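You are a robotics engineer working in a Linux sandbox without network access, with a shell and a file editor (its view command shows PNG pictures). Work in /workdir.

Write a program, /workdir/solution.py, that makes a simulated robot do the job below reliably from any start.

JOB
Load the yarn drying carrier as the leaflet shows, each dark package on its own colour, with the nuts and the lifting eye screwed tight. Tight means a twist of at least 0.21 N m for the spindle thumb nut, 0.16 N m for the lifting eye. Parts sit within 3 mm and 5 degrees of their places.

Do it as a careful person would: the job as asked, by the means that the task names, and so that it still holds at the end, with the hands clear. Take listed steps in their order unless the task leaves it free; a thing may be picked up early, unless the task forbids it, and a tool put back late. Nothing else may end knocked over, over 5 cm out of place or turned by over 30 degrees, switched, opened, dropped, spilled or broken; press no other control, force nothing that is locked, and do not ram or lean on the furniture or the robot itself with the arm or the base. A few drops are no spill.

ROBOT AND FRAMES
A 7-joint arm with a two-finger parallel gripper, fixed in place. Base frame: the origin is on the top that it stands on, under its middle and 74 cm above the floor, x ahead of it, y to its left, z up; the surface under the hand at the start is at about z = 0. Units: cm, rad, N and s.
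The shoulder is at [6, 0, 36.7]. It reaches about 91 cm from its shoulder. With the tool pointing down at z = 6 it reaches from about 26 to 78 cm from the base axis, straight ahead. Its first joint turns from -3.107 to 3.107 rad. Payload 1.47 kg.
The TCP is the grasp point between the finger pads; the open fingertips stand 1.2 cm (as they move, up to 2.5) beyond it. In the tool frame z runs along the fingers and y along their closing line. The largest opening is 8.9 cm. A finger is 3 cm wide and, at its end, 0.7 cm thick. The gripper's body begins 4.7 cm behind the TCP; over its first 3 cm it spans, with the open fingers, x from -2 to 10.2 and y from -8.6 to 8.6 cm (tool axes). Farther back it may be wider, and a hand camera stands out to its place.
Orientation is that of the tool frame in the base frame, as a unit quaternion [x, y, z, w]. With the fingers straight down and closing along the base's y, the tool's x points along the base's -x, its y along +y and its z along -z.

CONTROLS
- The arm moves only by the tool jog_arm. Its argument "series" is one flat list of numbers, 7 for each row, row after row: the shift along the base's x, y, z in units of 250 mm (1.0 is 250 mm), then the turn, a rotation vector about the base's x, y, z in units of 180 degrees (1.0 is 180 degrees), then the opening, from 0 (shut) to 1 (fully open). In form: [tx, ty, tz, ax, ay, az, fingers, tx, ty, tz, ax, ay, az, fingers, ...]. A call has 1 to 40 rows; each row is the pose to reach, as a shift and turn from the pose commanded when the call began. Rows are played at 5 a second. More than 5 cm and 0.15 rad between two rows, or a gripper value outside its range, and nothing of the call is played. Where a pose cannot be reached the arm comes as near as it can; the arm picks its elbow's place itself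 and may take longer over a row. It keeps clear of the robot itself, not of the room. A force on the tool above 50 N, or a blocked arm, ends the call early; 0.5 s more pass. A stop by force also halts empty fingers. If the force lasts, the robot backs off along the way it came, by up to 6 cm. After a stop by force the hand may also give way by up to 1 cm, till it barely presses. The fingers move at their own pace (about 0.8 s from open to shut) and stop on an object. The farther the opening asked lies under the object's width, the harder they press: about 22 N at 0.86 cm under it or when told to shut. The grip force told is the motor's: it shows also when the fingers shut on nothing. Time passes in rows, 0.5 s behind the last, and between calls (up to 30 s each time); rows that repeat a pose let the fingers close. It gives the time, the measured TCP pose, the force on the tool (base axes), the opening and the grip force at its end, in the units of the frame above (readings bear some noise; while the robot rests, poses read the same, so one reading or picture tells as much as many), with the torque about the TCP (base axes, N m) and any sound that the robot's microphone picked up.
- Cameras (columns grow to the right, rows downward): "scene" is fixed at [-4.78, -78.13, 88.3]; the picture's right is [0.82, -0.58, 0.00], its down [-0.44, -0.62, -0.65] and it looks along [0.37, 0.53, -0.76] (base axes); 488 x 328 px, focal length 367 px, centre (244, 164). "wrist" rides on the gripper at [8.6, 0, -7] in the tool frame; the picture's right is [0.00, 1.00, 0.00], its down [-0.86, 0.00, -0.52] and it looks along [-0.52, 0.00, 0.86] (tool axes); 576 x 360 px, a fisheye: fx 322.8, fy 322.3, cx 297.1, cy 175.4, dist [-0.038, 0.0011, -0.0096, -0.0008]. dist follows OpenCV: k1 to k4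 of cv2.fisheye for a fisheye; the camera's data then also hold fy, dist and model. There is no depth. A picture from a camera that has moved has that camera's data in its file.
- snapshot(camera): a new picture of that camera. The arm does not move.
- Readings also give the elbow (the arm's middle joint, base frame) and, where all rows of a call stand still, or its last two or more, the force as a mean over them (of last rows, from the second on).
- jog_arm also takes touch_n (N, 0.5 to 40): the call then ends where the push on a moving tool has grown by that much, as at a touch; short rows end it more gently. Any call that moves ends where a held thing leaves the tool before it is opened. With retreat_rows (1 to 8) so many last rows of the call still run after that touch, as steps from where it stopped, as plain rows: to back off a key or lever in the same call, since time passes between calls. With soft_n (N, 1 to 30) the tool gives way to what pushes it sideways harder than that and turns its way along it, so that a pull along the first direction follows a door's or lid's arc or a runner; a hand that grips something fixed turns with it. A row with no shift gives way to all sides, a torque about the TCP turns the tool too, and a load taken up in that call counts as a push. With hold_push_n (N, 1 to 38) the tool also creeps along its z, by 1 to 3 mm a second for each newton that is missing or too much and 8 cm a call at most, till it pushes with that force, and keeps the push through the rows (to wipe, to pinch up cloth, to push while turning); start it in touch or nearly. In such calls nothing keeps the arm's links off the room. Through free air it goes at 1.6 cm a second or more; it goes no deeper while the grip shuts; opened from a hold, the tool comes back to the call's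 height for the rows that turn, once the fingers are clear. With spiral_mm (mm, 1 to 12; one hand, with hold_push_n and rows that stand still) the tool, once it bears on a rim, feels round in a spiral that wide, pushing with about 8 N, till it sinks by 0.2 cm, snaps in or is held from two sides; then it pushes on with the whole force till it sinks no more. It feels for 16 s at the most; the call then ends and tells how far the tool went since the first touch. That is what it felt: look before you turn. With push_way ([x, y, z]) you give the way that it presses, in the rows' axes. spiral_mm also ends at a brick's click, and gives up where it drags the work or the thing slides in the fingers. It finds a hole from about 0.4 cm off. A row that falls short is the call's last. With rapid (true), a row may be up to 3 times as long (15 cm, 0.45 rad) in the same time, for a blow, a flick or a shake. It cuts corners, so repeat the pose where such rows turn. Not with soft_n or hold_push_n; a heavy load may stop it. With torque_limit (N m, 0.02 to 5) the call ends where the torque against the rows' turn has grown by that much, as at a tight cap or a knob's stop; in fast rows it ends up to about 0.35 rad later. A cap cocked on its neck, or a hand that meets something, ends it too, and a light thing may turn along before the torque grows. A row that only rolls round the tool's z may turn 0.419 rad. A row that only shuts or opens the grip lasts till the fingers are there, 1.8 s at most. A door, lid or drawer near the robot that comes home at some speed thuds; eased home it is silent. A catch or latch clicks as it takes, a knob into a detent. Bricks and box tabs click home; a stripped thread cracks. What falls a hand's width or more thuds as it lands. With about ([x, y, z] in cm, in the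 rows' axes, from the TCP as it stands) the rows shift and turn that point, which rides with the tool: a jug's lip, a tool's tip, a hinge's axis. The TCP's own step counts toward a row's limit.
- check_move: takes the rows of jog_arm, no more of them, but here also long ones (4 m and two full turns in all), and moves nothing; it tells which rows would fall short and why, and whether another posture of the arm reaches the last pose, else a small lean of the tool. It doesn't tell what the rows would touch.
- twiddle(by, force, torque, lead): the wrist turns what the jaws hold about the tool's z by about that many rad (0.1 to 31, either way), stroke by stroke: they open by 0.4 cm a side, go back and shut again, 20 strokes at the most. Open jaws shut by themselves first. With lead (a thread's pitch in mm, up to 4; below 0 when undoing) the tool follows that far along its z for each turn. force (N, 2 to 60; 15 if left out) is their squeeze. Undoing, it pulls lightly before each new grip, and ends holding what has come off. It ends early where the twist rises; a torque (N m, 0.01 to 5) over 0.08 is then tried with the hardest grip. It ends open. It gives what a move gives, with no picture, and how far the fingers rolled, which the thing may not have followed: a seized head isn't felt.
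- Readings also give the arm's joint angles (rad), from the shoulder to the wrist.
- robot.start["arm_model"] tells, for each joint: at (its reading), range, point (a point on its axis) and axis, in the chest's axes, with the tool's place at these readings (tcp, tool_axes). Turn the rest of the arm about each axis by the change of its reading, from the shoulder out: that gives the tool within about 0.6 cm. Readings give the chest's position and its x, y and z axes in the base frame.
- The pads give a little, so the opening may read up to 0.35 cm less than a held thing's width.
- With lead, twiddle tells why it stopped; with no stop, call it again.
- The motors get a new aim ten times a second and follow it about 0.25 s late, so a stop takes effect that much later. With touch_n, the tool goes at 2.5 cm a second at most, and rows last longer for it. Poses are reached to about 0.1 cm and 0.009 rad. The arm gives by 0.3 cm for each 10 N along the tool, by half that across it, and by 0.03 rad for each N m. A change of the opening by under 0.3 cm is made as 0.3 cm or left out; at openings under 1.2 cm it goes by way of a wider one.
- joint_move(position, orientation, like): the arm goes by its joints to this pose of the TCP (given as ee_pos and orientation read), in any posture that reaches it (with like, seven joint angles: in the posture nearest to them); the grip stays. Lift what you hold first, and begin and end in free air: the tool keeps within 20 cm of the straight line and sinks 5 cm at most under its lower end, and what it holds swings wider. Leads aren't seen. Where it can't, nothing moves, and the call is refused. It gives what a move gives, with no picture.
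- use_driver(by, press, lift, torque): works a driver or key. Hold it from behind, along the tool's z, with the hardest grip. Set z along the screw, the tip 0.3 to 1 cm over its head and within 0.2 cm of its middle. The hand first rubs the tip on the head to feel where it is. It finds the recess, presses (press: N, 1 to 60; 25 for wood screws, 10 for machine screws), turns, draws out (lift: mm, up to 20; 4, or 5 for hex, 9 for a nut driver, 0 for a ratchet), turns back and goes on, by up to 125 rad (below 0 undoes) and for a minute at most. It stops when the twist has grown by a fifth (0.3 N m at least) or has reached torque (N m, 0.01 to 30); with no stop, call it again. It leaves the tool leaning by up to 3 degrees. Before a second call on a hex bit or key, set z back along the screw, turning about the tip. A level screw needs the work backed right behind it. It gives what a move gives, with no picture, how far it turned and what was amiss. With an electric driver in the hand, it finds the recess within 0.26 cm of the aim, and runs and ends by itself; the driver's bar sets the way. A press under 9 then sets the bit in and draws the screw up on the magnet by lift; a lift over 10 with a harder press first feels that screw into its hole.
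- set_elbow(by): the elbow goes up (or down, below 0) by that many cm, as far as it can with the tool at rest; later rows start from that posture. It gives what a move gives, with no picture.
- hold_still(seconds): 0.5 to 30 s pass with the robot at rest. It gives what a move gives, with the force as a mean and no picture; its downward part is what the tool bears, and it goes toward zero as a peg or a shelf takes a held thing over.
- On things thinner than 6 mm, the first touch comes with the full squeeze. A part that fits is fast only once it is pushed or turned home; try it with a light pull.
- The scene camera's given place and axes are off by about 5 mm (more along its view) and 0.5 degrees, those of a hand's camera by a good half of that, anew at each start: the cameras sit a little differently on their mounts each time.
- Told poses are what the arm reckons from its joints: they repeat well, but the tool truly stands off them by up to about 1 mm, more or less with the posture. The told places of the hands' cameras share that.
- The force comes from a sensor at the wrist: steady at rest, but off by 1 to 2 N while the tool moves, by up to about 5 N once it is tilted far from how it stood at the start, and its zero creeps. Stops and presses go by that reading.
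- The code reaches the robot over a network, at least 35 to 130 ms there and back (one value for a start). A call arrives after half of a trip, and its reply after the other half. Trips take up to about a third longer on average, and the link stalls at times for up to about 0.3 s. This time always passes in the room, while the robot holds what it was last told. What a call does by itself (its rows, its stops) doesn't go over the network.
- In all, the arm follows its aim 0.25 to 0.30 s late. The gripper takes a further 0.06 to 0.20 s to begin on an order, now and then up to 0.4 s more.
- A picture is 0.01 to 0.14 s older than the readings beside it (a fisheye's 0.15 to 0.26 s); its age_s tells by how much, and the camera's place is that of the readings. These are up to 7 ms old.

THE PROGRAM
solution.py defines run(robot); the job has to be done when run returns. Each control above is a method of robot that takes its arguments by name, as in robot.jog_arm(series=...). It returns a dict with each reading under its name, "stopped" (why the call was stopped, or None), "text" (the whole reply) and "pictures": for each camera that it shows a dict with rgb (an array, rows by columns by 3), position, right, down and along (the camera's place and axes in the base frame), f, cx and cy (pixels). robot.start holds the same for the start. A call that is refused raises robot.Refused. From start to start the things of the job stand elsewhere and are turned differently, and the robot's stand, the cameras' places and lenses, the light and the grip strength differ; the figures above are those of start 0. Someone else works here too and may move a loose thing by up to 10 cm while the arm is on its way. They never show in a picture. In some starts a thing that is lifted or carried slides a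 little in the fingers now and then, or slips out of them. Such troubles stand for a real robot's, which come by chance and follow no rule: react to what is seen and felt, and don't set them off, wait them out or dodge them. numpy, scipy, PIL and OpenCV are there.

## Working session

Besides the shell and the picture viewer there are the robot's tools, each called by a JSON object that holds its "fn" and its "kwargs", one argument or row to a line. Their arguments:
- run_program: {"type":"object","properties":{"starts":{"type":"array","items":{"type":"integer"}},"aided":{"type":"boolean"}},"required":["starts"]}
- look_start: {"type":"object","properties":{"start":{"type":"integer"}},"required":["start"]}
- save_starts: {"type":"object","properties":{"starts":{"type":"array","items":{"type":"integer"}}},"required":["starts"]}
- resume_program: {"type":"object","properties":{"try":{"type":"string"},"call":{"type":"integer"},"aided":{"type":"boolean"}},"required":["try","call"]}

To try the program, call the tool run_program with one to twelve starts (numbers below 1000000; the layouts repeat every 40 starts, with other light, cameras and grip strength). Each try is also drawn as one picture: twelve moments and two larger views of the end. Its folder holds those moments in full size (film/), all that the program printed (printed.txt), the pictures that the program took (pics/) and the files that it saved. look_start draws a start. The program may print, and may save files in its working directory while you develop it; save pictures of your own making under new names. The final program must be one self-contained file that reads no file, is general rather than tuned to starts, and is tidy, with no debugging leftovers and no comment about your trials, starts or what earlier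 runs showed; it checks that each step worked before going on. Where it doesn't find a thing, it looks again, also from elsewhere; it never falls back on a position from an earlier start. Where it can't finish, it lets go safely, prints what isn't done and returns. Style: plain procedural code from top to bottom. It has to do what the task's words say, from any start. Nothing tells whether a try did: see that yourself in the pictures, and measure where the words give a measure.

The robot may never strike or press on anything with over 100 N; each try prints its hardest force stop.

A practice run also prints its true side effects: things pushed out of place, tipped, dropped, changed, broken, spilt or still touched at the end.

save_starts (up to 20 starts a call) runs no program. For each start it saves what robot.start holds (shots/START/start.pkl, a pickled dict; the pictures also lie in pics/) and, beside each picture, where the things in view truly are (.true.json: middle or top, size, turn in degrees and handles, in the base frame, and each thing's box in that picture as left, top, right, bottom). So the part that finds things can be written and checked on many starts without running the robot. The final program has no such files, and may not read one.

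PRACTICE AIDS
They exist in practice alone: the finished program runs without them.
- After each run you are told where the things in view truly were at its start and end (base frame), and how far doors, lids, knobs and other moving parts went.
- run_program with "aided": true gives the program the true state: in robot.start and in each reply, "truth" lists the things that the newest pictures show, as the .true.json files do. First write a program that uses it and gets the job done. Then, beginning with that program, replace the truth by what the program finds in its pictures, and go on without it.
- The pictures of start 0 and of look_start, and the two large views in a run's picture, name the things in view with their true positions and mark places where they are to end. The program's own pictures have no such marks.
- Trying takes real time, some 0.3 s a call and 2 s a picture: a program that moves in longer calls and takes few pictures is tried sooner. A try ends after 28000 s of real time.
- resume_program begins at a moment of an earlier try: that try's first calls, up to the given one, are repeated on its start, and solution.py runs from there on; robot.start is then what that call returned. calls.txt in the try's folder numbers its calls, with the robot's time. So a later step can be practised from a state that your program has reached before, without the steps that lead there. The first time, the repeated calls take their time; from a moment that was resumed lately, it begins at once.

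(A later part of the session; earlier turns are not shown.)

{"fn": "run_program", "kwargs": {
  "starts": [0,1,12,13,16,17,18,20,21,22,26,48],
  "aided": true
}}

```text
start 0: the program ran to its end; ended at 2116 s after 868 calls; force stops 0; side effects: none; picture: runs/022_start0/film.png
truly, at the start (base frame, cm): drying carrier middle [26.8, -17.5, 9.2], turned -91.0 degrees; red yarn package middle [40.6, 11.7, 3.5], turned -114.0 degrees; pink yarn package middle [20.6, 22.6, 3.4], turned -96.0 degrees; package spacer middle [38.9, -62.6, 0.6], turned 130.0 degrees; top plate middle [30.0, -34.8, 1.1], turned -90.0 degrees; green yarn package middle [19.3, 10.8, 3.4], turned 83.0 degrees; yellow yarn package middle [27.9, 13.8, 3.4], turned 13.0 degrees; package spacer middle [39.5, -43.0, 1.1], turned -90.0 degrees; top plate middle [26.1, -41.8, 1.1], turned 0.0 degrees; blue yarn package middle [30.0, 21.6, 3.4], turned -96.0 degrees; white yarn package middle [39.5, 20.7, 3.4], turned -96.0 degrees; package spacer middle [39.5, -51.2, 1.1], turned -90.0 degrees; top plate middle [33.0, -52.6, 1.1], turned -1.0 degrees; spindle thumb nut middle [22.2, -32.8, 1.4], turned 139.0 degrees; spindle thumb nut middle [20.5, -43.0, 1.4], turned -90.0 degrees; spindle thumb nut middle [22.2, -48.8, 1.4], turned -30.0 degrees
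truly, at the end (base frame, cm): drying carrier middle [26.8, -17.5, 9.2], turned -91.0 degrees; red yarn package middle [30.2, -12.0, 5.9], turned 173.0 degrees; pink yarn package middle [30.2, -12.0, 12.9], turned 128.0 degrees; package spacer middle [29.9, -23.1, 9.4], turned 53.0 degrees; top plate middle [20.2, -17.4, 16.4], turned -94.0 degrees; green yarn package middle [20.2, -17.4, 5.9], turned -10.0 degrees; yellow yarn package middle [20.2, -17.4, 12.9], turned -110.0 degrees; package spacer middle [20.2, -17.4, 9.4], turned -135.0 degrees; top plate middle [29.8, -23.2, 16.4], turned 30.0 degrees; blue yarn package middle [30.0, -23.1, 5.9], turned 115.0 degrees; white yarn package middle [29.8, -23.1, 12.9], turned 160.0 degrees; top plate middle [30.1, -12.0, 16.4], turned 123.0 degrees; spindle thumb nut middle [20.3, -17.4, 17.8], turned 69.0 degrees; spindle thumb nut middle [29.9, -23.2, 17.8], turned -148.0 degrees; spindle thumb nut middle [30.1, -11.9, 17.8], turned -65.0 degrees; lifting eye middle [26.8, -17.5, 13.4], turned -114.0 degrees
The carrier is loaded and tight.
stacks [5, 5, 5, 1] t 2116 cpu 184

start 1: the program ran to its end; ended at 2303 s after 1108 calls; force stops 0; side effects: none; picture: runs/022_start1/film.png
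truly, at the start (base frame, cm): drying carrier middle [26.6, 18.9, 9.2], turned -86.0 degrees; red yarn package middle [41.3, 42.8, 3.5], turned 114.0 degrees; pink yarn package middle [17.1, 51.4, 3.5], turned 28.0 degrees; package spacer middle [37.5, 1.0, 1.1], turned -89.0 degrees; top plate middle [28.0, 0.8, 1.1], turned -89.0 degrees; green yarn package middle [20.1, 38.0, 3.4], turned -88.0 degrees; yellow yarn package middle [29.6, 38.3, 3.4], turned -88.0 degrees; package spacer middle [37.6, -7.2, 1.1], turned -89.0 degrees; top plate middle [28.1, -7.4, 1.1], turned -89.0 degrees; blue yarn package middle [25.1, 56.0, 3.5], turned 89.0 degrees; white yarn package middle [38.5, 54.7, 3.4], turned -88.0 degrees; package spacer middle [37.7, -15.4, 1.1], turned -89.0 degrees; top plate middle [28.2, -15.6, 1.1], turned -89.0 degrees; spindle thumb nut middle [18.5, 0.7, 1.4], turned -89.0 degrees; spindle thumb nut middle [20.7, -8.1, 1.4], turned -153.0 degrees; spindle thumb nut middle [20.5, -17.1, 1.4], turned 84.0 degrees
truly, at the end (base frame, cm): drying carrier middle [26.6, 18.9, 9.2], turned -86.0 degrees; red yarn package middle [29.4, 24.8, 5.9], turned 67.0 degrees; pink yarn package middle [29.4, 24.8, 12.9], turned 45.0 degrees; package spacer middle [20.0, 18.4, 9.4], turned -47.0 degrees; top plate middle [29.4, 24.8, 16.4], turned -12.0 degrees; green yarn package middle [20.1, 18.5, 5.9], turned -90.0 degrees; yellow yarn package middle [20.0, 18.4, 12.9], turned -118.0 degrees; top plate middle [20.1, 18.4, 16.4], turned -76.0 degrees; blue yarn package middle [30.3, 13.5, 5.9], turned 62.0 degrees; white yarn package middle [30.2, 13.6, 12.9], turned -118.0 degrees; package spacer middle [29.4, 24.7, 9.4], turned -30.0 degrees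; top plate middle [30.2, 13.6, 16.4], turned -31.0 degrees; spindle thumb nut middle [30.2, 13.5, 17.8], turned -14.0 degrees; spindle thumb nut middle [20.1, 18.4, 17.8], turned -65.0 degrees; spindle thumb nut middle [29.4, 24.7, 17.8], turned -116.0 degrees; lifting eye middle [26.6, 18.9, 13.4], turned -174.0 degrees
The carrier is loaded and tight.
stacks [5, 5, 5, 1] t 2303 cpu 311

start 12: the program ran to its end; ended at 1694 s after 705 calls; force stops 0; side effects: none; picture: runs/022_start12/film.png
truly, at the start (base frame, cm): drying carrier middle [30.5, -5.1, 9.2], turned -136.0 degrees; red yarn package middle [57.0, 4.0, 3.4], turned -27.0 degrees; pink yarn package middle [46.8, 20.1, 3.4], turned -5.0 degrees; package spacer middle [28.1, -27.8, 1.1], turned -135.0 degrees; top plate middle [21.4, -21.1, 1.1], turned -135.0 degrees; green yarn package middle [39.8, 12.9, 3.4], turned -134.0 degrees; yellow yarn package middle [50.3, 9.2, 3.4], turned -149.0 degrees; package spacer middle [18.7, -36.1, 1.1], turned 159.0 degrees; top plate middle [15.6, -26.9, 1.1], turned -135.0 degrees; blue yarn package middle [57.7, 17.7, 3.4], turned -134.0 degrees; white yarn package middle [51.3, 27.8, 3.6], turned 145.0 degrees; package spacer middle [9.3, -46.4, 0.6], turned 139.0 degrees; top plate middle [9.8, -32.7, 1.1], turned -135.0 degrees; spindle thumb nut middle [14.6, -14.3, 1.4], turned -135.0 degrees; spindle thumb nut middle [11.5, -18.8, 1.4], turned -8.0 degrees; spindle thumb nut middle [3.1, -25.9, 1.4], turned -135.0 degrees
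truly, at the end (base frame, cm): drying carrier middle [30.5, -5.1, 9.2], turned -136.0 degrees; red yarn package middle [36.9, -3.5, 5.9], turned -45.0 degrees; pink yarn package middle [36.9, -3.5, 12.9], turned -49.0 degrees; package spacer middle [25.9, -0.5, 9.4], turned -15.0 degrees; top plate middle [36.8, -3.5, 16.4], turned 178.0 degrees; green yarn package middle [26.1, -0.5, 5.9], turned -136.0 degrees; yellow yarn package middle [25.9, -0.5, 12.9], turned -149.0 degrees; top plate middle [26.0, -0.5, 16.4], turned 0.0 degrees; blue yarn package middle [28.8, -11.4, 5.9], turned 151.0 degrees; white yarn package middle [28.8, -11.4, 12.9], turned -155.0 degrees; package spacer middle [36.8, -3.5, 9.4], turned -176.0 degrees; top plate middle [28.8, -11.4, 16.4], turned -105.0 degrees; spindle thumb nut middle [26.0, -0.5, 17.8], turned -30.0 degrees; spindle thumb nut middle [28.8, -11.4, 17.8], turned 34.0 degrees; spindle thumb nut middle [36.8, -3.5, 17.8], turned -62.0 degrees; lifting eye middle [30.5, -5.1, 13.4], turned -38.0 degrees
The carrier is loaded and tight.
stacks [5, 5, 5, 1] t 1694 cpu 115

start 13: the program ran to its end; ended at 1985 s after 720 calls; force stops 0; side effects: none; picture: runs/022_start13/film.png
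truly, at the start (base frame, cm): drying carrier middle [27.3, 9.4, 9.2], turned -86.0 degrees; red yarn package middle [37.9, 27.9, 3.4], turned -92.0 degrees; pink yarn package middle [16.7, 41.5, 3.5], turned 93.0 degrees; package spacer middle [39.5, -9.8, 1.1], turned -90.0 degrees; top plate middle [30.0, -9.8, 1.1], turned -90.0 degrees; green yarn package middle [18.9, 28.7, 3.4], turned -92.0 degrees; yellow yarn package middle [26.6, 33.2, 3.4], turned -88.0 degrees; package spacer middle [39.5, -18.0, 1.1], turned -90.0 degrees; top plate middle [30.0, -18.0, 1.1], turned -90.0 degrees; blue yarn package middle [29.1, 44.3, 3.4], turned -92.0 degrees; white yarn package middle [38.6, 43.9, 3.4], turned -92.0 degrees; package spacer middle [33.6, -24.7, 1.1], turned 92.0 degrees; top plate middle [30.1, -37.6, 0.6], turned 66.0 degrees; spindle thumb nut middle [20.5, -9.8, 1.4], turned -90.0 degrees; spindle thumb nut middle [21.8, -16.8, 1.4], turned -85.0 degrees; spindle thumb nut middle [20.5, -28.8, 1.4], turned -20.0 degrees
truly, at the end (base frame, cm): drying carrier middle [27.4, 9.2, 9.2], turned -87.0 degrees; red yarn package middle [30.4, 14.9, 5.9], turned -92.0 degrees; pink yarn package middle [30.4, 15.0, 12.9], turned 62.0 degrees; package spacer middle [20.9, 8.9, 9.4], turned 61.0 degrees; top plate middle [21.0, 8.9, 16.4], turned -62.0 degrees; green yarn package middle [21.0, 8.8, 5.9], turned 43.0 degrees; yellow yarn package middle [20.9, 9.0, 12.9], turned 16.0 degrees; package spacer middle [30.4, 15.0, 9.4], turned -46.0 degrees; top plate middle [31.0, 3.8, 16.4], turned -91.0 degrees; blue yarn package middle [30.9, 3.7, 5.9], turned -107.0 degrees; white yarn package middle [31.0, 3.8, 12.9], turned -79.0 degrees; package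 spacer middle [30.9, 3.7, 9.4], turned 151.0 degrees; top plate middle [30.4, 15.0, 16.4], turned 110.0 degrees; spindle thumb nut middle [20.9, 8.9, 17.8], turned -61.0 degrees; spindle thumb nut middle [31.0, 3.8, 17.8], turned -46.0 degrees; spindle thumb nut middle [30.4, 15.0, 17.8], turned -47.0 degrees
The carrier is loaded and tight.
stacks [5, 5, 5, 1] t 1984 cpu 101

start 16: the program ran to its end; ended at 1730 s after 924 calls; force stops 0; side effects: none; picture: runs/022_start16/film.png
truly, at the start (base frame, cm): drying carrier middle [27.4, 9.7, 9.2], turned -90.0 degrees; red yarn package middle [39.9, 36.1, 3.4], turned -90.0 degrees; pink yarn package middle [17.0, 36.4, 3.5], turned -98.0 degrees; package spacer middle [37.6, -9.4, 1.1], turned -94.0 degrees; top plate middle [28.1, -8.8, 1.1], turned -94.0 degrees; green yarn package middle [19.8, 27.8, 3.4], turned -87.0 degrees; yellow yarn package middle [29.3, 28.3, 3.4], turned -87.0 degrees; package spacer middle [37.1, -17.5, 1.1], turned -94.0 degrees; top plate middle [27.6, -16.9, 1.1], turned -94.0 degrees; blue yarn package middle [27.1, 40.9, 3.4], turned 4.0 degrees; white yarn package middle [37.9, 44.8, 3.4], turned -87.0 degrees; package spacer middle [32.6, -24.5, 1.1], turned 97.0 degrees; top plate middle [26.4, -37.8, 0.6], turned -55.0 degrees; spindle thumb nut middle [18.7, -8.1, 1.4], turned -94.0 degrees; spindle thumb nut middle [18.1, -16.3, 1.4], turned -94.0 degrees; spindle thumb nut middle [17.6, -24.5, 1.4], turned -94.0 degrees
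truly, at the end (base frame, cm): drying carrier middle [26.1, 12.5, 9.2], turned -108.0 degrees; red yarn package middle [30.8, 16.8, 5.9], turned -162.0 degrees; pink yarn package middle [30.9, 16.8, 12.9], turned -146.0 degrees; package spacer middle [20.0, 14.4, 9.4], turned -44.0 degrees; top plate middle [20.0, 14.5, 16.4], turned -78.0 degrees; green yarn package middle [20.0, 14.4, 5.9], turned 131.0 degrees; yellow yarn package middle [20.0, 14.5, 12.9], turned -117.0 degrees; package spacer middle [30.9, 16.8, 9.4], turned -59.0 degrees; top plate middle [30.9, 16.8, 16.4], turned -97.0 degrees; blue yarn package middle [27.4, 6.2, 5.9], turned -63.0 degrees; white yarn package middle [27.4, 6.1, 12.9], turned 164.0 degrees; package spacer middle [27.4, 6.1, 9.4], turned 92.0 degrees; top plate middle [27.4, 6.1, 16.4], turned -58.0 degrees; spindle thumb nut middle [19.9, 14.5, 18.3], turned 51.0 degrees; spindle thumb nut middle [27.0, 35.1, 1.4], turned -32.0 degrees; spindle thumb nut middle [7.8, 34.7, 0.9], turned 48.0 degrees
Not done: nut, nut, nut, eye
stacks [4, 4, 4, 0] t 1730 cpu 275

start 17: the program ran to its end; ended at 1333 s after 562 calls; force stops 0; side effects: none; picture: runs/022_start17/film.png
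truly, at the start (base frame, cm): drying carrier middle [26.7, 24.3, 9.2], turned -97.0 degrees; red yarn package middle [38.7, 51.6, 3.4], turned -5.0 degrees; pink yarn package middle [19.8, 61.4, 3.4], turned -96.0 degrees; package spacer middle [39.5, 5.2, 1.1], turned -90.0 degrees; top plate middle [30.0, 5.2, 1.1], turned -90.0 degrees; green yarn package middle [19.4, 51.5, 3.4], turned 170.0 degrees; yellow yarn package middle [27.5, 44.5, 3.4], turned -96.0 degrees; package spacer middle [39.5, -3.0, 1.1], turned -90.0 degrees; top plate middle [30.0, -3.0, 1.1], turned -90.0 degrees; blue yarn package middle [29.2, 60.4, 3.4], turned -96.0 degrees; white yarn package middle [38.7, 59.4, 3.4], turned -96.0 degrees; package spacer middle [37.7, -23.1, 0.6], turned 90.0 degrees; top plate middle [30.0, -11.2, 1.1], turned -90.0 degrees; spindle thumb nut middle [20.5, 5.2, 1.4], turned -90.0 degrees; spindle thumb nut middle [20.5, -3.0, 1.4], turned -90.0 degrees; spindle thumb nut middle [22.3, -10.2, 1.4], turned 139.0 degrees
truly, at the end (base frame, cm): drying carrier middle [26.6, 24.3, 9.2], turned -97.0 degrees; red yarn package middle [30.6, 29.4, 5.9], turned 42.0 degrees; pink yarn package middle [30.6, 29.5, 12.9], turned 174.0 degrees; package spacer middle [20.2, 25.1, 9.4], turned -1.0 degrees; top plate middle [30.6, 29.4, 16.4], turned -45.0 degrees; green yarn package middle [20.2, 25.0, 5.9], turned 156.0 degrees; yellow yarn package middle [20.2, 25.1, 12.9], turned -142.0 degrees; package spacer middle [29.2, 18.2, 9.4], turned -35.0 degrees; top plate middle [29.2, 18.3, 16.4], turned -59.0 degrees; blue yarn package middle [29.2, 18.4, 5.9], turned 175.0 degrees; white yarn package middle [29.2, 18.3, 12.9], turned -155.0 degrees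; package spacer middle [30.6, 29.4, 9.4], turned 150.0 degrees; top plate middle [20.2, 25.1, 16.4], turned -60.0 degrees; spindle thumb nut middle [20.2, 25.1, 17.8], turned -124.0 degrees; spindle thumb nut middle [30.6, 29.4, 17.8], turned 10.0 degrees; spindle thumb nut middle [29.2, 18.3, 17.8], turned 156.0 degrees
The carrier is loaded and tight.
stacks [5, 5, 5, 1] t 1333 cpu 70

start 18: the program ran to its end; ended at 1900 s after 991 calls; force stops 0; side effects: none; picture: runs/022_start18/film.png
truly, at the start (base frame, cm): drying carrier middle [26.8, 9.2, 9.2], turned -89.0 degrees; red yarn package middle [40.0, 37.3, 3.4], turned -67.0 degrees; pink yarn package middle [18.1, 38.1, 3.4], turned -82.0 degrees; package spacer middle [37.3, -15.2, 1.1], turned -177.0 degrees; top plate middle [30.0, -9.8, 1.1], turned -90.0 degrees; green yarn package middle [20.2, 28.5, 3.4], turned -84.0 degrees; yellow yarn package middle [29.7, 29.4, 3.4], turned -84.0 degrees; package spacer middle [38.0, -37.0, 0.6], turned 15.0 degrees; top plate middle [30.0, -18.0, 1.1], turned -90.0 degrees; blue yarn package middle [28.1, 45.3, 3.4], turned -84.0 degrees; white yarn package middle [37.6, 46.3, 3.4], turned -84.0 degrees; package spacer middle [39.5, -26.2, 1.1], turned -90.0 degrees; top plate middle [28.0, -33.6, 0.6], turned -143.0 degrees; spindle thumb nut middle [20.5, -9.8, 1.4], turned -90.0 degrees; spindle thumb nut middle [22.6, -15.9, 1.4], turned -152.0 degrees; spindle thumb nut middle [23.0, -22.6, 1.4], turned 34.0 degrees
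truly, at the end (base frame, cm): drying carrier middle [26.8, 9.2, 9.2], turned -89.0 degrees; red yarn package middle [30.0, 14.8, 5.9], turned -54.0 degrees; pink yarn package middle [29.9, 14.8, 12.9], turned -157.0 degrees; package spacer middle [20.4, 9.1, 9.4], turned -161.0 degrees; top plate middle [30.2, 3.7, 16.4], turned -90.0 degrees; green yarn package middle [20.4, 9.1, 5.9], turned -143.0 degrees; yellow yarn package middle [20.4, 9.1, 12.9], turned 66.0 degrees; package spacer middle [30.0, 14.8, 9.4], turned 122.0 degrees; top plate middle [30.0, 14.9, 16.4], turned -42.0 degrees; blue yarn package middle [30.2, 3.6, 5.9], turned -175.0 degrees; white yarn package middle [30.2, 3.7, 12.9], turned -82.0 degrees; package spacer middle [30.3, 3.6, 9.4], turned -74.0 degrees; top plate middle [20.4, 9.2, 16.4], turned 127.0 degrees; spindle thumb nut middle [20.3, 9.1, 18.2], turned -160.0 degrees; spindle thumb nut middle [8.5, 32.6, 0.9], turned 108.0 degrees; spindle thumb nut middle [22.8, -22.5, 1.4], turned 35.0 degrees
Not done: nut, nut, nut, eye
stacks [4, 4, 4, 0] t 1900 cpu 265

start 20: the program ran to its end; ended at 1419 s after 617 calls; force stops 0; side effects: none; picture: runs/022_start20/film.png
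truly, at the start (base frame, cm): drying carrier middle [35.2, 9.5, 9.2], turned 180.0 degrees; red yarn package middle [37.7, 27.9, 3.4], turned -90.0 degrees; pink yarn package middle [18.8, 44.0, 3.4], turned -90.0 degrees; package spacer middle [39.5, -9.8, 1.1], turned -90.0 degrees; top plate middle [31.7, -13.4, 1.1], turned 135.0 degrees; green yarn package middle [18.7, 28.0, 3.4], turned -90.0 degrees; yellow yarn package middle [28.2, 28.0, 3.4], turned -90.0 degrees; package spacer middle [39.5, -18.0, 1.1], turned -90.0 degrees; top plate middle [24.2, -38.8, 0.6], turned 105.0 degrees; blue yarn package middle [28.5, 36.3, 3.4], turned -36.0 degrees; white yarn package middle [37.8, 43.9, 3.4], turned -90.0 degrees; package spacer middle [39.5, -26.2, 1.1], turned -90.0 degrees; top plate middle [28.5, -22.5, 1.1], turned 89.0 degrees; spindle thumb nut middle [23.0, -8.6, 1.4], turned 76.0 degrees; spindle thumb nut middle [22.4, -15.2, 1.4], turned -130.0 degrees; spindle thumb nut middle [20.5, -26.2, 1.4], turned -90.0 degrees
truly, at the end (base frame, cm): drying carrier middle [35.2, 9.5, 9.2], turned 180.0 degrees; red yarn package middle [40.8, 6.2, 5.9], turned -75.0 degrees; pink yarn package middle [40.8, 6.2, 12.9], turned -120.0 degrees; package spacer middle [35.1, 16.0, 9.4], turned -75.0 degrees; top plate middle [35.1, 15.9, 16.4], turned 151.0 degrees; green yarn package middle [35.2, 15.9, 5.9], turned -135.0 degrees; yellow yarn package middle [35.1, 15.9, 12.9], turned -135.0 degrees; top plate middle [40.8, 6.1, 16.4], turned 119.0 degrees; blue yarn package middle [29.5, 6.2, 5.9], turned -64.0 degrees; white yarn package middle [29.6, 6.2, 12.9], turned -165.0 degrees; package spacer middle [29.5, 6.3, 9.4], turned -45.0 degrees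; top plate middle [29.6, 6.2, 16.4], turned 104.0 degrees; spindle thumb nut middle [35.2, 16.0, 17.8], turned 135.0 degrees; spindle thumb nut middle [40.8, 6.2, 17.8], turned 54.0 degrees; spindle thumb nut middle [29.5, 6.2, 17.8], turned -132.0 degrees; lifting eye middle [35.2, 9.5, 13.4], turned -84.0 degrees
The carrier is loaded and tight.
stacks [5, 5, 5, 1] t 1419 cpu 81

start 21: the program ran to its end; ended at 2174 s after 1049 calls; force stops 0; side effects: none; picture: runs/022_start21/film.png
truly, at the start (base frame, cm): drying carrier middle [26.5, 23.4, 9.2], turned -95.0 degrees; red yarn package middle [37.6, 44.6, 3.4], turned -85.0 degrees; pink yarn package middle [17.3, 58.9, 3.4], turned -85.0 degrees; package spacer middle [39.5, 5.2, 1.1], turned -90.0 degrees; top plate middle [30.0, 5.2, 1.1], turned -90.0 degrees; green yarn package middle [18.7, 43.0, 3.4], turned -85.0 degrees; yellow yarn package middle [28.2, 43.8, 3.4], turned -85.0 degrees; package spacer middle [39.5, -3.0, 1.1], turned -90.0 degrees; top plate middle [30.0, -3.0, 1.1], turned -90.0 degrees; blue yarn package middle [22.4, 51.6, 3.4], turned -83.0 degrees; white yarn package middle [36.3, 60.5, 3.4], turned -85.0 degrees; package spacer middle [39.5, -11.2, 1.1], turned -90.0 degrees; top plate middle [31.5, -22.1, 0.6], turned -149.0 degrees; spindle thumb nut middle [20.5, 5.2, 1.4], turned -90.0 degrees; spindle thumb nut middle [22.7, -0.8, 1.4], turned -166.0 degrees; spindle thumb nut middle [21.4, -14.0, 1.4], turned 30.0 degrees
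truly, at the end (base frame, cm): drying carrier middle [26.2, 23.4, 9.2], turned -95.0 degrees; red yarn package middle [29.9, 28.6, 5.9], turned -131.0 degrees; pink yarn package middle [29.9, 28.8, 12.9], turned -146.0 degrees; package spacer middle [19.8, 24.0, 9.4], turned -51.0 degrees; top plate middle [29.1, 17.5, 16.4], turned -75.0 degrees; green yarn package middle [19.8, 23.9, 5.9], turned -152.0 degrees; yellow yarn package middle [19.8, 24.0, 12.9], turned -155.0 degrees; package spacer middle [29.0, 17.5, 9.4], turned -59.0 degrees; top plate middle [19.8, 24.0, 16.4], turned -128.0 degrees; blue yarn package middle [28.9, 17.5, 5.9], turned 173.0 degrees; white yarn package middle [29.1, 17.6, 12.9], turned -99.0 degrees; package spacer middle [29.9, 28.7, 9.4], turned -27.0 degrees; top plate middle [29.9, 28.8, 16.4], turned -96.0 degrees; spindle thumb nut middle [24.7, 18.6, 4.0], turned -34.0 degrees; spindle thumb nut middle [29.0, 17.5, 17.8], turned -174.0 degrees; spindle thumb nut middle [19.8, 23.9, 17.8], turned 101.0 degrees
Not done: nut, eye
stacks [5, 5, 4, 0] t 2174 cpu 334

start 22: the program ran to its end; ended at 1430 s after 621 calls; force stops 0; side effects: none; picture: runs/022_start22/film.png
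truly, at the start (base frame, cm): drying carrier middle [27.2, 20.1, 9.2], turned -90.0 degrees; red yarn package middle [37.5, 37.7, 3.4], turned -98.0 degrees; pink yarn package middle [21.0, 56.3, 3.4], turned -98.0 degrees; package spacer middle [37.0, 1.6, 1.1], turned -87.0 degrees; top plate middle [26.4, -25.5, 0.6], turned 56.0 degrees; green yarn package middle [19.7, 44.1, 3.4], turned 16.0 degrees; yellow yarn package middle [28.1, 39.1, 3.4], turned -98.0 degrees; package spacer middle [34.6, -8.1, 1.1], turned 109.0 degrees; top plate middle [27.9, -7.1, 1.1], turned -87.0 degrees; blue yarn package middle [30.4, 55.0, 3.4], turned -98.0 degrees; white yarn package middle [39.8, 53.6, 3.4], turned -98.0 degrees; package spacer middle [34.7, -24.3, 0.6], turned 93.0 degrees; top plate middle [28.4, -15.3, 1.1], turned -87.0 degrees; spindle thumb nut middle [20.8, 3.3, 1.4], turned 114.0 degrees; spindle thumb nut middle [20.0, -3.4, 1.4], turned 126.0 degrees; spindle thumb nut middle [21.2, -17.8, 1.4], turned 169.0 degrees
truly, at the end (base frame, cm): drying carrier middle [27.3, 20.1, 9.2], turned -90.0 degrees; red yarn package middle [30.4, 25.7, 5.9], turned -154.0 degrees; pink yarn package middle [30.5, 25.8, 12.9], turned -128.0 degrees; package spacer middle [20.7, 20.1, 9.4], turned -76.0 degrees; top plate middle [20.7, 20.0, 16.4], turned 54.0 degrees; green yarn package middle [20.8, 20.1, 5.9], turned 29.0 degrees; yellow yarn package middle [20.7, 20.0, 12.9], turned -128.0 degrees; package spacer middle [30.5, 14.4, 9.4], turned -174.0 degrees; top plate middle [30.5, 25.7, 16.4], turned -75.0 degrees; blue yarn package middle [30.5, 14.4, 5.9], turned -115.0 degrees; white yarn package middle [30.6, 14.4, 12.9], turned -113.0 degrees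; package spacer middle [30.5, 25.8, 9.4], turned -121.0 degrees; top plate middle [30.6, 14.4, 16.4], turned -42.0 degrees; spindle thumb nut middle [20.8, 20.0, 17.8], turned -167.0 degrees; spindle thumb nut middle [30.5, 14.4, 17.8], turned 146.0 degrees; spindle thumb nut middle [30.5, 25.7, 17.8], turned -45.0 degrees
The carrier is loaded and tight.
stacks [5, 5, 5, 1] t 1430 cpu 77

start 26: the program ran to its end; ended at 1353 s after 557 calls; force stops 0; side effects: none; picture: runs/022_start26/film.png
truly, at the start (base frame, cm): drying carrier middle [25.9, 22.6, 9.2], turned -92.0 degrees; red yarn package middle [48.4, 51.9, 2.9], turned 143.0 degrees; pink yarn package middle [16.9, 52.6, 3.4], turned 173.0 degrees; package spacer middle [39.5, 5.2, 1.1], turned -90.0 degrees; top plate middle [30.0, 5.2, 1.1], turned -90.0 degrees; green yarn package middle [18.7, 42.3, 3.4], turned -85.0 degrees; yellow yarn package middle [28.2, 43.2, 3.4], turned -85.0 degrees; package spacer middle [39.0, -23.4, 0.6], turned -109.0 degrees; top plate middle [30.0, -3.0, 1.1], turned -90.0 degrees; blue yarn package middle [26.8, 59.1, 3.4], turned -85.0 degrees; white yarn package middle [35.2, 56.5, 3.4], turned -145.0 degrees; package spacer middle [39.0, -6.4, 1.1], turned 107.0 degrees; top plate middle [30.7, -22.5, 0.6], turned -96.0 degrees; spindle thumb nut middle [20.5, 5.2, 1.4], turned -90.0 degrees; spindle thumb nut middle [20.7, -9.3, 1.4], turned 93.0 degrees; spindle thumb nut middle [21.8, -14.5, 1.4], turned 152.0 degrees
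truly, at the end (base frame, cm): drying carrier middle [25.9, 22.6, 9.2], turned -92.0 degrees; red yarn package middle [29.3, 28.0, 5.9], turned 85.0 degrees; pink yarn package middle [29.4, 28.1, 12.9], turned 98.0 degrees; package spacer middle [19.3, 22.9, 9.4], turned -71.0 degrees; top plate middle [29.4, 28.1, 16.4], turned -105.0 degrees; green yarn package middle [19.3, 22.9, 5.9], turned -117.0 degrees; yellow yarn package middle [19.4, 22.8, 12.9], turned -71.0 degrees; package spacer middle [29.4, 28.1, 9.4], turned -5.0 degrees; top plate middle [19.3, 22.8, 16.4], turned 0.0 degrees; blue yarn package middle [28.9, 16.9, 5.9], turned -45.0 degrees; white yarn package middle [28.9, 16.8, 12.9], turned -107.0 degrees; package spacer middle [29.0, 16.8, 9.4], turned 171.0 degrees; top plate middle [28.9, 16.9, 16.4], turned -79.0 degrees; spindle thumb nut middle [19.4, 22.8, 17.8], turned -71.0 degrees; spindle thumb nut middle [28.9, 16.8, 17.8], turned 171.0 degrees; spindle thumb nut middle [29.3, 28.1, 17.8], turned -121.0 degrees
The carrier is loaded and tight.
stacks [5, 5, 5, 1] t 1353 cpu 68

start 48: the program ran to its end; ended at 1679 s after 752 calls; force stops 0; side effects: none; picture: runs/022_start48/film.png
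truly, at the start (base frame, cm): drying carrier middle [27.3, 23.7, 9.2], turned -97.0 degrees; red yarn package middle [40.1, 45.8, 3.4], turned -87.0 degrees; pink yarn package middle [20.5, 61.0, 3.4], turned -87.0 degrees; package spacer middle [39.5, 5.2, 1.1], turned -90.0 degrees; top plate middle [30.0, 5.2, 1.1], turned -90.0 degrees; green yarn package middle [19.0, 49.2, 3.5], turned -16.0 degrees; yellow yarn package middle [27.1, 53.2, 3.4], turned 11.0 degrees; package spacer middle [39.5, -3.0, 1.1], turned -90.0 degrees; top plate middle [30.0, -3.0, 1.1], turned -90.0 degrees; blue yarn package middle [30.0, 61.4, 3.4], turned -87.0 degrees; white yarn package middle [39.4, 61.8, 3.4], turned -87.0 degrees; package spacer middle [37.7, -21.6, 0.6], turned 164.0 degrees; top plate middle [27.4, -20.7, 0.6], turned -48.0 degrees; spindle thumb nut middle [22.4, 5.6, 1.4], turned 22.0 degrees; spindle thumb nut middle [22.5, -0.5, 1.4], turned 176.0 degrees; spindle thumb nut middle [20.5, -11.2, 1.4], turned -90.0 degrees
truly, at the end (base frame, cm): drying carrier middle [27.3, 23.7, 9.2], turned -97.0 degrees; red yarn package middle [31.1, 28.9, 5.9], turned -132.0 degrees; pink yarn package middle [31.1, 28.9, 12.9], turned -103.0 degrees; top plate middle [20.9, 24.3, 16.4], turned -16.0 degrees; green yarn package middle [20.9, 24.4, 5.9], turned -30.0 degrees; yellow yarn package middle [20.9, 24.3, 12.9], turned 71.0 degrees; package spacer middle [20.9, 24.5, 9.4], turned -55.0 degrees; top plate middle [31.2, 28.9, 16.4], turned -75.0 degrees; blue yarn package middle [29.9, 17.7, 5.9], turned -124.0 degrees; white yarn package middle [30.0, 17.7, 12.9], turned -117.0 degrees; package spacer middle [31.1, 28.9, 9.4], turned -136.0 degrees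; top plate middle [29.9, 17.7, 16.4], turned 13.0 degrees; spindle thumb nut middle [31.2, 28.9, 17.8], turned 51.0 degrees; spindle thumb nut middle [20.9, 24.4, 17.8], turned -172.0 degrees; spindle thumb nut middle [29.9, 17.7, 17.8], turned -21.0 degrees; lifting eye middle [27.3, 23.7, 13.4], turned 6.0 degrees
The carrier is loaded and tight.
stacks [5, 5, 5, 1] t 1679 cpu 123
```

```bash
cd /workdir; for n in 0 1 12 13 16 17 18 20 21 22 26 48; do echo "== $n surveys $(grep -c '> survey' runs/022_start$n/trace.txt) left $(grep -c 'left the tool' runs/022_start$n/trace.txt) blocked $(grep -c 'blocked' runs/022_start$n/trace.txt) refused $(grep -c REFUSED runs/022_start$n/trace.txt)"; grep -E "^ ?> do_step|^  < .*False" runs/022_start$n/trace.txt | awk '/do_step/{s=$3" "$5; next}{printf "[%s:%s] ", s, $2}'; echo; done
```

```text
== 0 surveys 5 left 2 blocked 0 refused 1
[2 red:take] [0 yellow:slip_on] [3 eye:take] [3 eye:take] 
== 1 surveys 8 left 5 blocked 0 refused 1
[0 green:take] [1 white:slip_on] [1 plate:take] [1 plate:take] [0 nut:take] [3 eye:take] [3 eye:put_down] 
== 12 surveys 2 left 0 blocked 1 refused 1
[0 nut:screw_on] 
== 13 surveys 2 left 0 blocked 0 refused 9
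[1 nut:screw_on] 
== 16 surveys 9 left 1 blocked 1 refused 3
[0 green:take] [1 blue:take] [0 nut:screw_on] [0 nut:screw_on] [0 nut:take] [0 nut:screw_on] [0 nut:screw_on] [0 nut:take] 
== 17 surveys 1 left 0 blocked 0 refused 1

== 18 surveys 7 left 0 blocked 0 refused 20
[0 nut:screw_on] [0 nut:take] [0 nut:take] [0 nut:screw_on] [0 nut:screw_on] [0 nut:take] 
== 20 surveys 1 left 0 blocked 0 refused 10

== 21 surveys 9 left 0 blocked 0 refused 0
[0 nut:screw_on] [1 nut:take] [1 nut:on_after_all] [2 nut:take] [2 nut:take] [2 nut:take] [2 nut:take] [2 nut:take] [2 nut:on_after_all] 
== 22 surveys 1 left 0 blocked 0 refused 10

== 26 surveys 1 left 0 blocked 0 refused 0

== 48 surveys 3 left 1 blocked 0 refused 0
[0 nut:screw_on] [2 nut:screw_on] 
```

```bash
cd /workdir; sed -n '/> do_step 0 nut/,$p' runs/022_start16/trace.txt | cut -c1-230 | grep -v "snap\|found" | head -70
```

```text
 > do_step 0 nut nut t=786
  > take {nut [18.76 -8.17  0.5 ]} t=786
   way 76 rank 0 cost 6.7 z[-0.34  0.19 -0.92] x[ 0.8  -0.46 -0.39] q[-0.73  0.26  0.12  2.93 -0.18  0.36  0.1 ]
     fit recheck ([18.79 -8.27  1.35], z[-0.  0.  1.], 0.83)
     fit recheck ([18.79 -8.27  1.35], z[-0.  0.  1.], 0.83)
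   < recheck { } {nut [18.76 -8.17  0.5 ]} = True
   #484 jog_arm touch_=5 p [19.53 -8.65  3.46] w 4.39 F [1.1, 0.3, -0.2] T [-0.04, 0.18, 0.03] q7 0.1   
   < reach_down  = True
   < shut_on {nut [18.79 -8.27  0.5 ]} 3.10 = True
  < take  = True
  > screw_on 0 t=804
   > hover 0 17.00 t=804
    way 133 rank 0 cost 0.5 z[-0.34 -0.2  -0.92] x[ 0.8   0.46 -0.39] q[ 0.25 -0.47  0.32  2.83  0.15  1.16 -0.1 ]
    < measure_held { } = True
      held [ 0.46 -0.    3.03] [-0.39  0.   -0.92] -> [0.33 0.11 3.07] [-0.39 -0.   -0.92]
    < aim { } 0 = [21.05  9.65 -0.  ]
   < hover  = True
   #496 jog_arm touch_=3,soft_n=1.5 p [21.71 10.2  21.04] w 2.99 F [0.8, 0.1, 0.6] T [0.02, 0.1, -0.05] q7 -0.1 STOP row 6: the force on the tool changed by as much a  
   #497 jog_arm touch_=3,soft_n=1.5 p [21.68 10.19 20.7 ] w 2.99 F [0.3, 0.3, 1.5] T [-0.03, 0.1, -0.02] q7 -0.1 STOP row 4: the force on the tool changed by as much a  
   #498 jog_arm touch_=3,soft_n=1.5 p [21.68 10.19 20.7 ] w 2.99 F [0.9, 0.0, 1.3] T [-0.01, 0.12, -0.03] q7 -0.1 STOP row 2: the force on the tool changed by as much a  
   > tighten 0 t=818
    > come_over 0 20.20 4.40 t=820
     way 137 rank 0 cost 1.9 z[-0. -0. -1.] x[ 0.7   0.71 -0.  ] q[ 1.58 -1.84 -1.09  3.05 -1.12  1.88  0.7 ]
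     #505 jog_arm touch_=8 p [21.    9.64 20.15] w 4.39 F [0.4, 0.5, 0.3] T [-0.08, 0.08, -0.02] q7 0.7   
    < come_over  = True
    #506 twiddle by=31,lead=1.25,torque=0.3 p [20.89  9.69 20.14] w 4.61 F [0.4, 0.5, 0.3] T [-0.08, 0.09, -0.02] q7 2.6  {'fingers rolled': 12.881, 'strokes': 8} 8
    #507 twiddle by=31,lead=1.25,torque=0.3 p [21.36 14.54 21.32] w 4.68 F [0.9, 3.4, 5.7] T [0.04, 0.22, -0.1] q7 2.5 STOP  blocked (hand on something outside); the command {'fingers rolled': 6.056, 'strokes': 4} 4
    #508 twiddle by=31,lead=1.25,torque=0.3 p [21.14 14.64 21.91] w 0.0 F [0.4, 0.5, 0.0] T [-0.1, 0.09, -0.02] q7 2.5 STOP e shut, and hold nothing {'fingers rolled': 0.0, 'strokes': 0} g
    < tighten_nut  = False
    > seated 0 nut t=926
       fit shows_on ([20.86  9.67 16.91], z[-0.  0.  1.], 0.15)
     < shows_on { } 0 nut = False
     > seen_from_above 0 nut t=930
      < aim { } 0 = None
        fit shows_on ([20.81  9.64 17.19], z[-0.  0.  1.], 0.09)
      < shows_on { } 0 nut 0.00 = False
      < aim { } 0 = None
        fit shows_on ([20.84  9.67 17.15], z[-0.  0.  1.], 0.20)
      < shows_on { } 0 nut 0.00 = False
     < seen_from_above  = False
    < seated  = False
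    > come_over 0 20.20 4.40 t=945
     way 133 rank 0 cost 1.8 z[-0.  0. -1.] x[ 1. -0. -0.] q[ 1.59 -1.86 -1.1   3.05 -1.13  1.9   1.5 ]
     #527 jog_arm touch_=8 p [20.99  9.67 20.63] w 4.36 F [0.0, 0.2, 1.5] T [-0.06, 0.11, -0.01] q7 1.5 STOP row 11: the force on the tool changed by as much   
     #528 jog_arm touch_=8 p [21.01  9.68 20.63] w 4.36 F [0.5, 0.7, 0.3] T [-0.12, 0.1, -0.01] q7 1.4 STOP row 2: the force on the tool changed by as much a  
    < come_over  = True
    #529 twiddle by=31,lead=1.25,torque=0.3 p [20.91  9.65 20.64] w 0.0 F [0.4, 0.7, 0.3] T [-0.12, 0.09, -0.03] q7 1.4 STOP e shut, and hold nothing {'fingers rolled': 0.0, 'strokes': 0} g
    < tighten_nut  = False
    > seated 0 nut t=957
       fit shows_on ([20.91  9.65 17.  ], z[-0. -0.  1.], 0.36)
     < shows_on { } 0 nut = False
     > seen_from_above 0 nut t=961
      < aim { } 0 = None
        fit shows_on ([20.88  9.68 17.02], z[-0.  0.  1.], 0.12)
      < shows_on { } 0 nut 0.00 = False
      < aim { } 0 = None
        fit shows_on ([21.02  9.73 16.84], z[0. 0. 1.], 0.15)
      < shows_on { } 0 nut 0.00 = False
     < seen_from_above  = False
    < seated  = False
    > come_over 0 20.20 4.40 t=975
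     way 131 rank 0 cost 2.4 z[-0.  0. -1.] x[ 1.   -0.01 -0.  ] q[ 1.58 -1.85 -1.1   3.05 -1.12  1.89  1.5 ]
     #548 jog_arm touch_=8 p [20.97  9.62 20.64] w 4.36 F [-0.2, 0.1, 1.5] T [-0.04, 0.08, 0.0] q7 1.4 STOP row 11: the force on the tool changed by as much   
     #549 jog_arm touch_=8 p [20.99  9.64 20.64] w 4.36 F [-0.3, 0.2, 2.1] T [-0.07, 0.11, 0.01] q7 1.4 STOP row 2: the force on the tool changed by as much a  
    < come_over  = True
    #550 twiddle by=31,lead=1.25,torque=0.3 p [20.98  9.63 20.64] w 0.0 F [0.5, 0.6, 0.5] T [-0.12, 0.1, -0.03] q7 1.4 STOP e shut, and hold nothing {'fingers rolled': 0.0, 'strokes': 0} g
    < tighten_nut  = False
    > seated 0 nut t=991
       fit shows_on ([20.89  9.6  17.09], z[-0. -0.  1.], 0.31)
     < shows_on { } 0 nut = False
```

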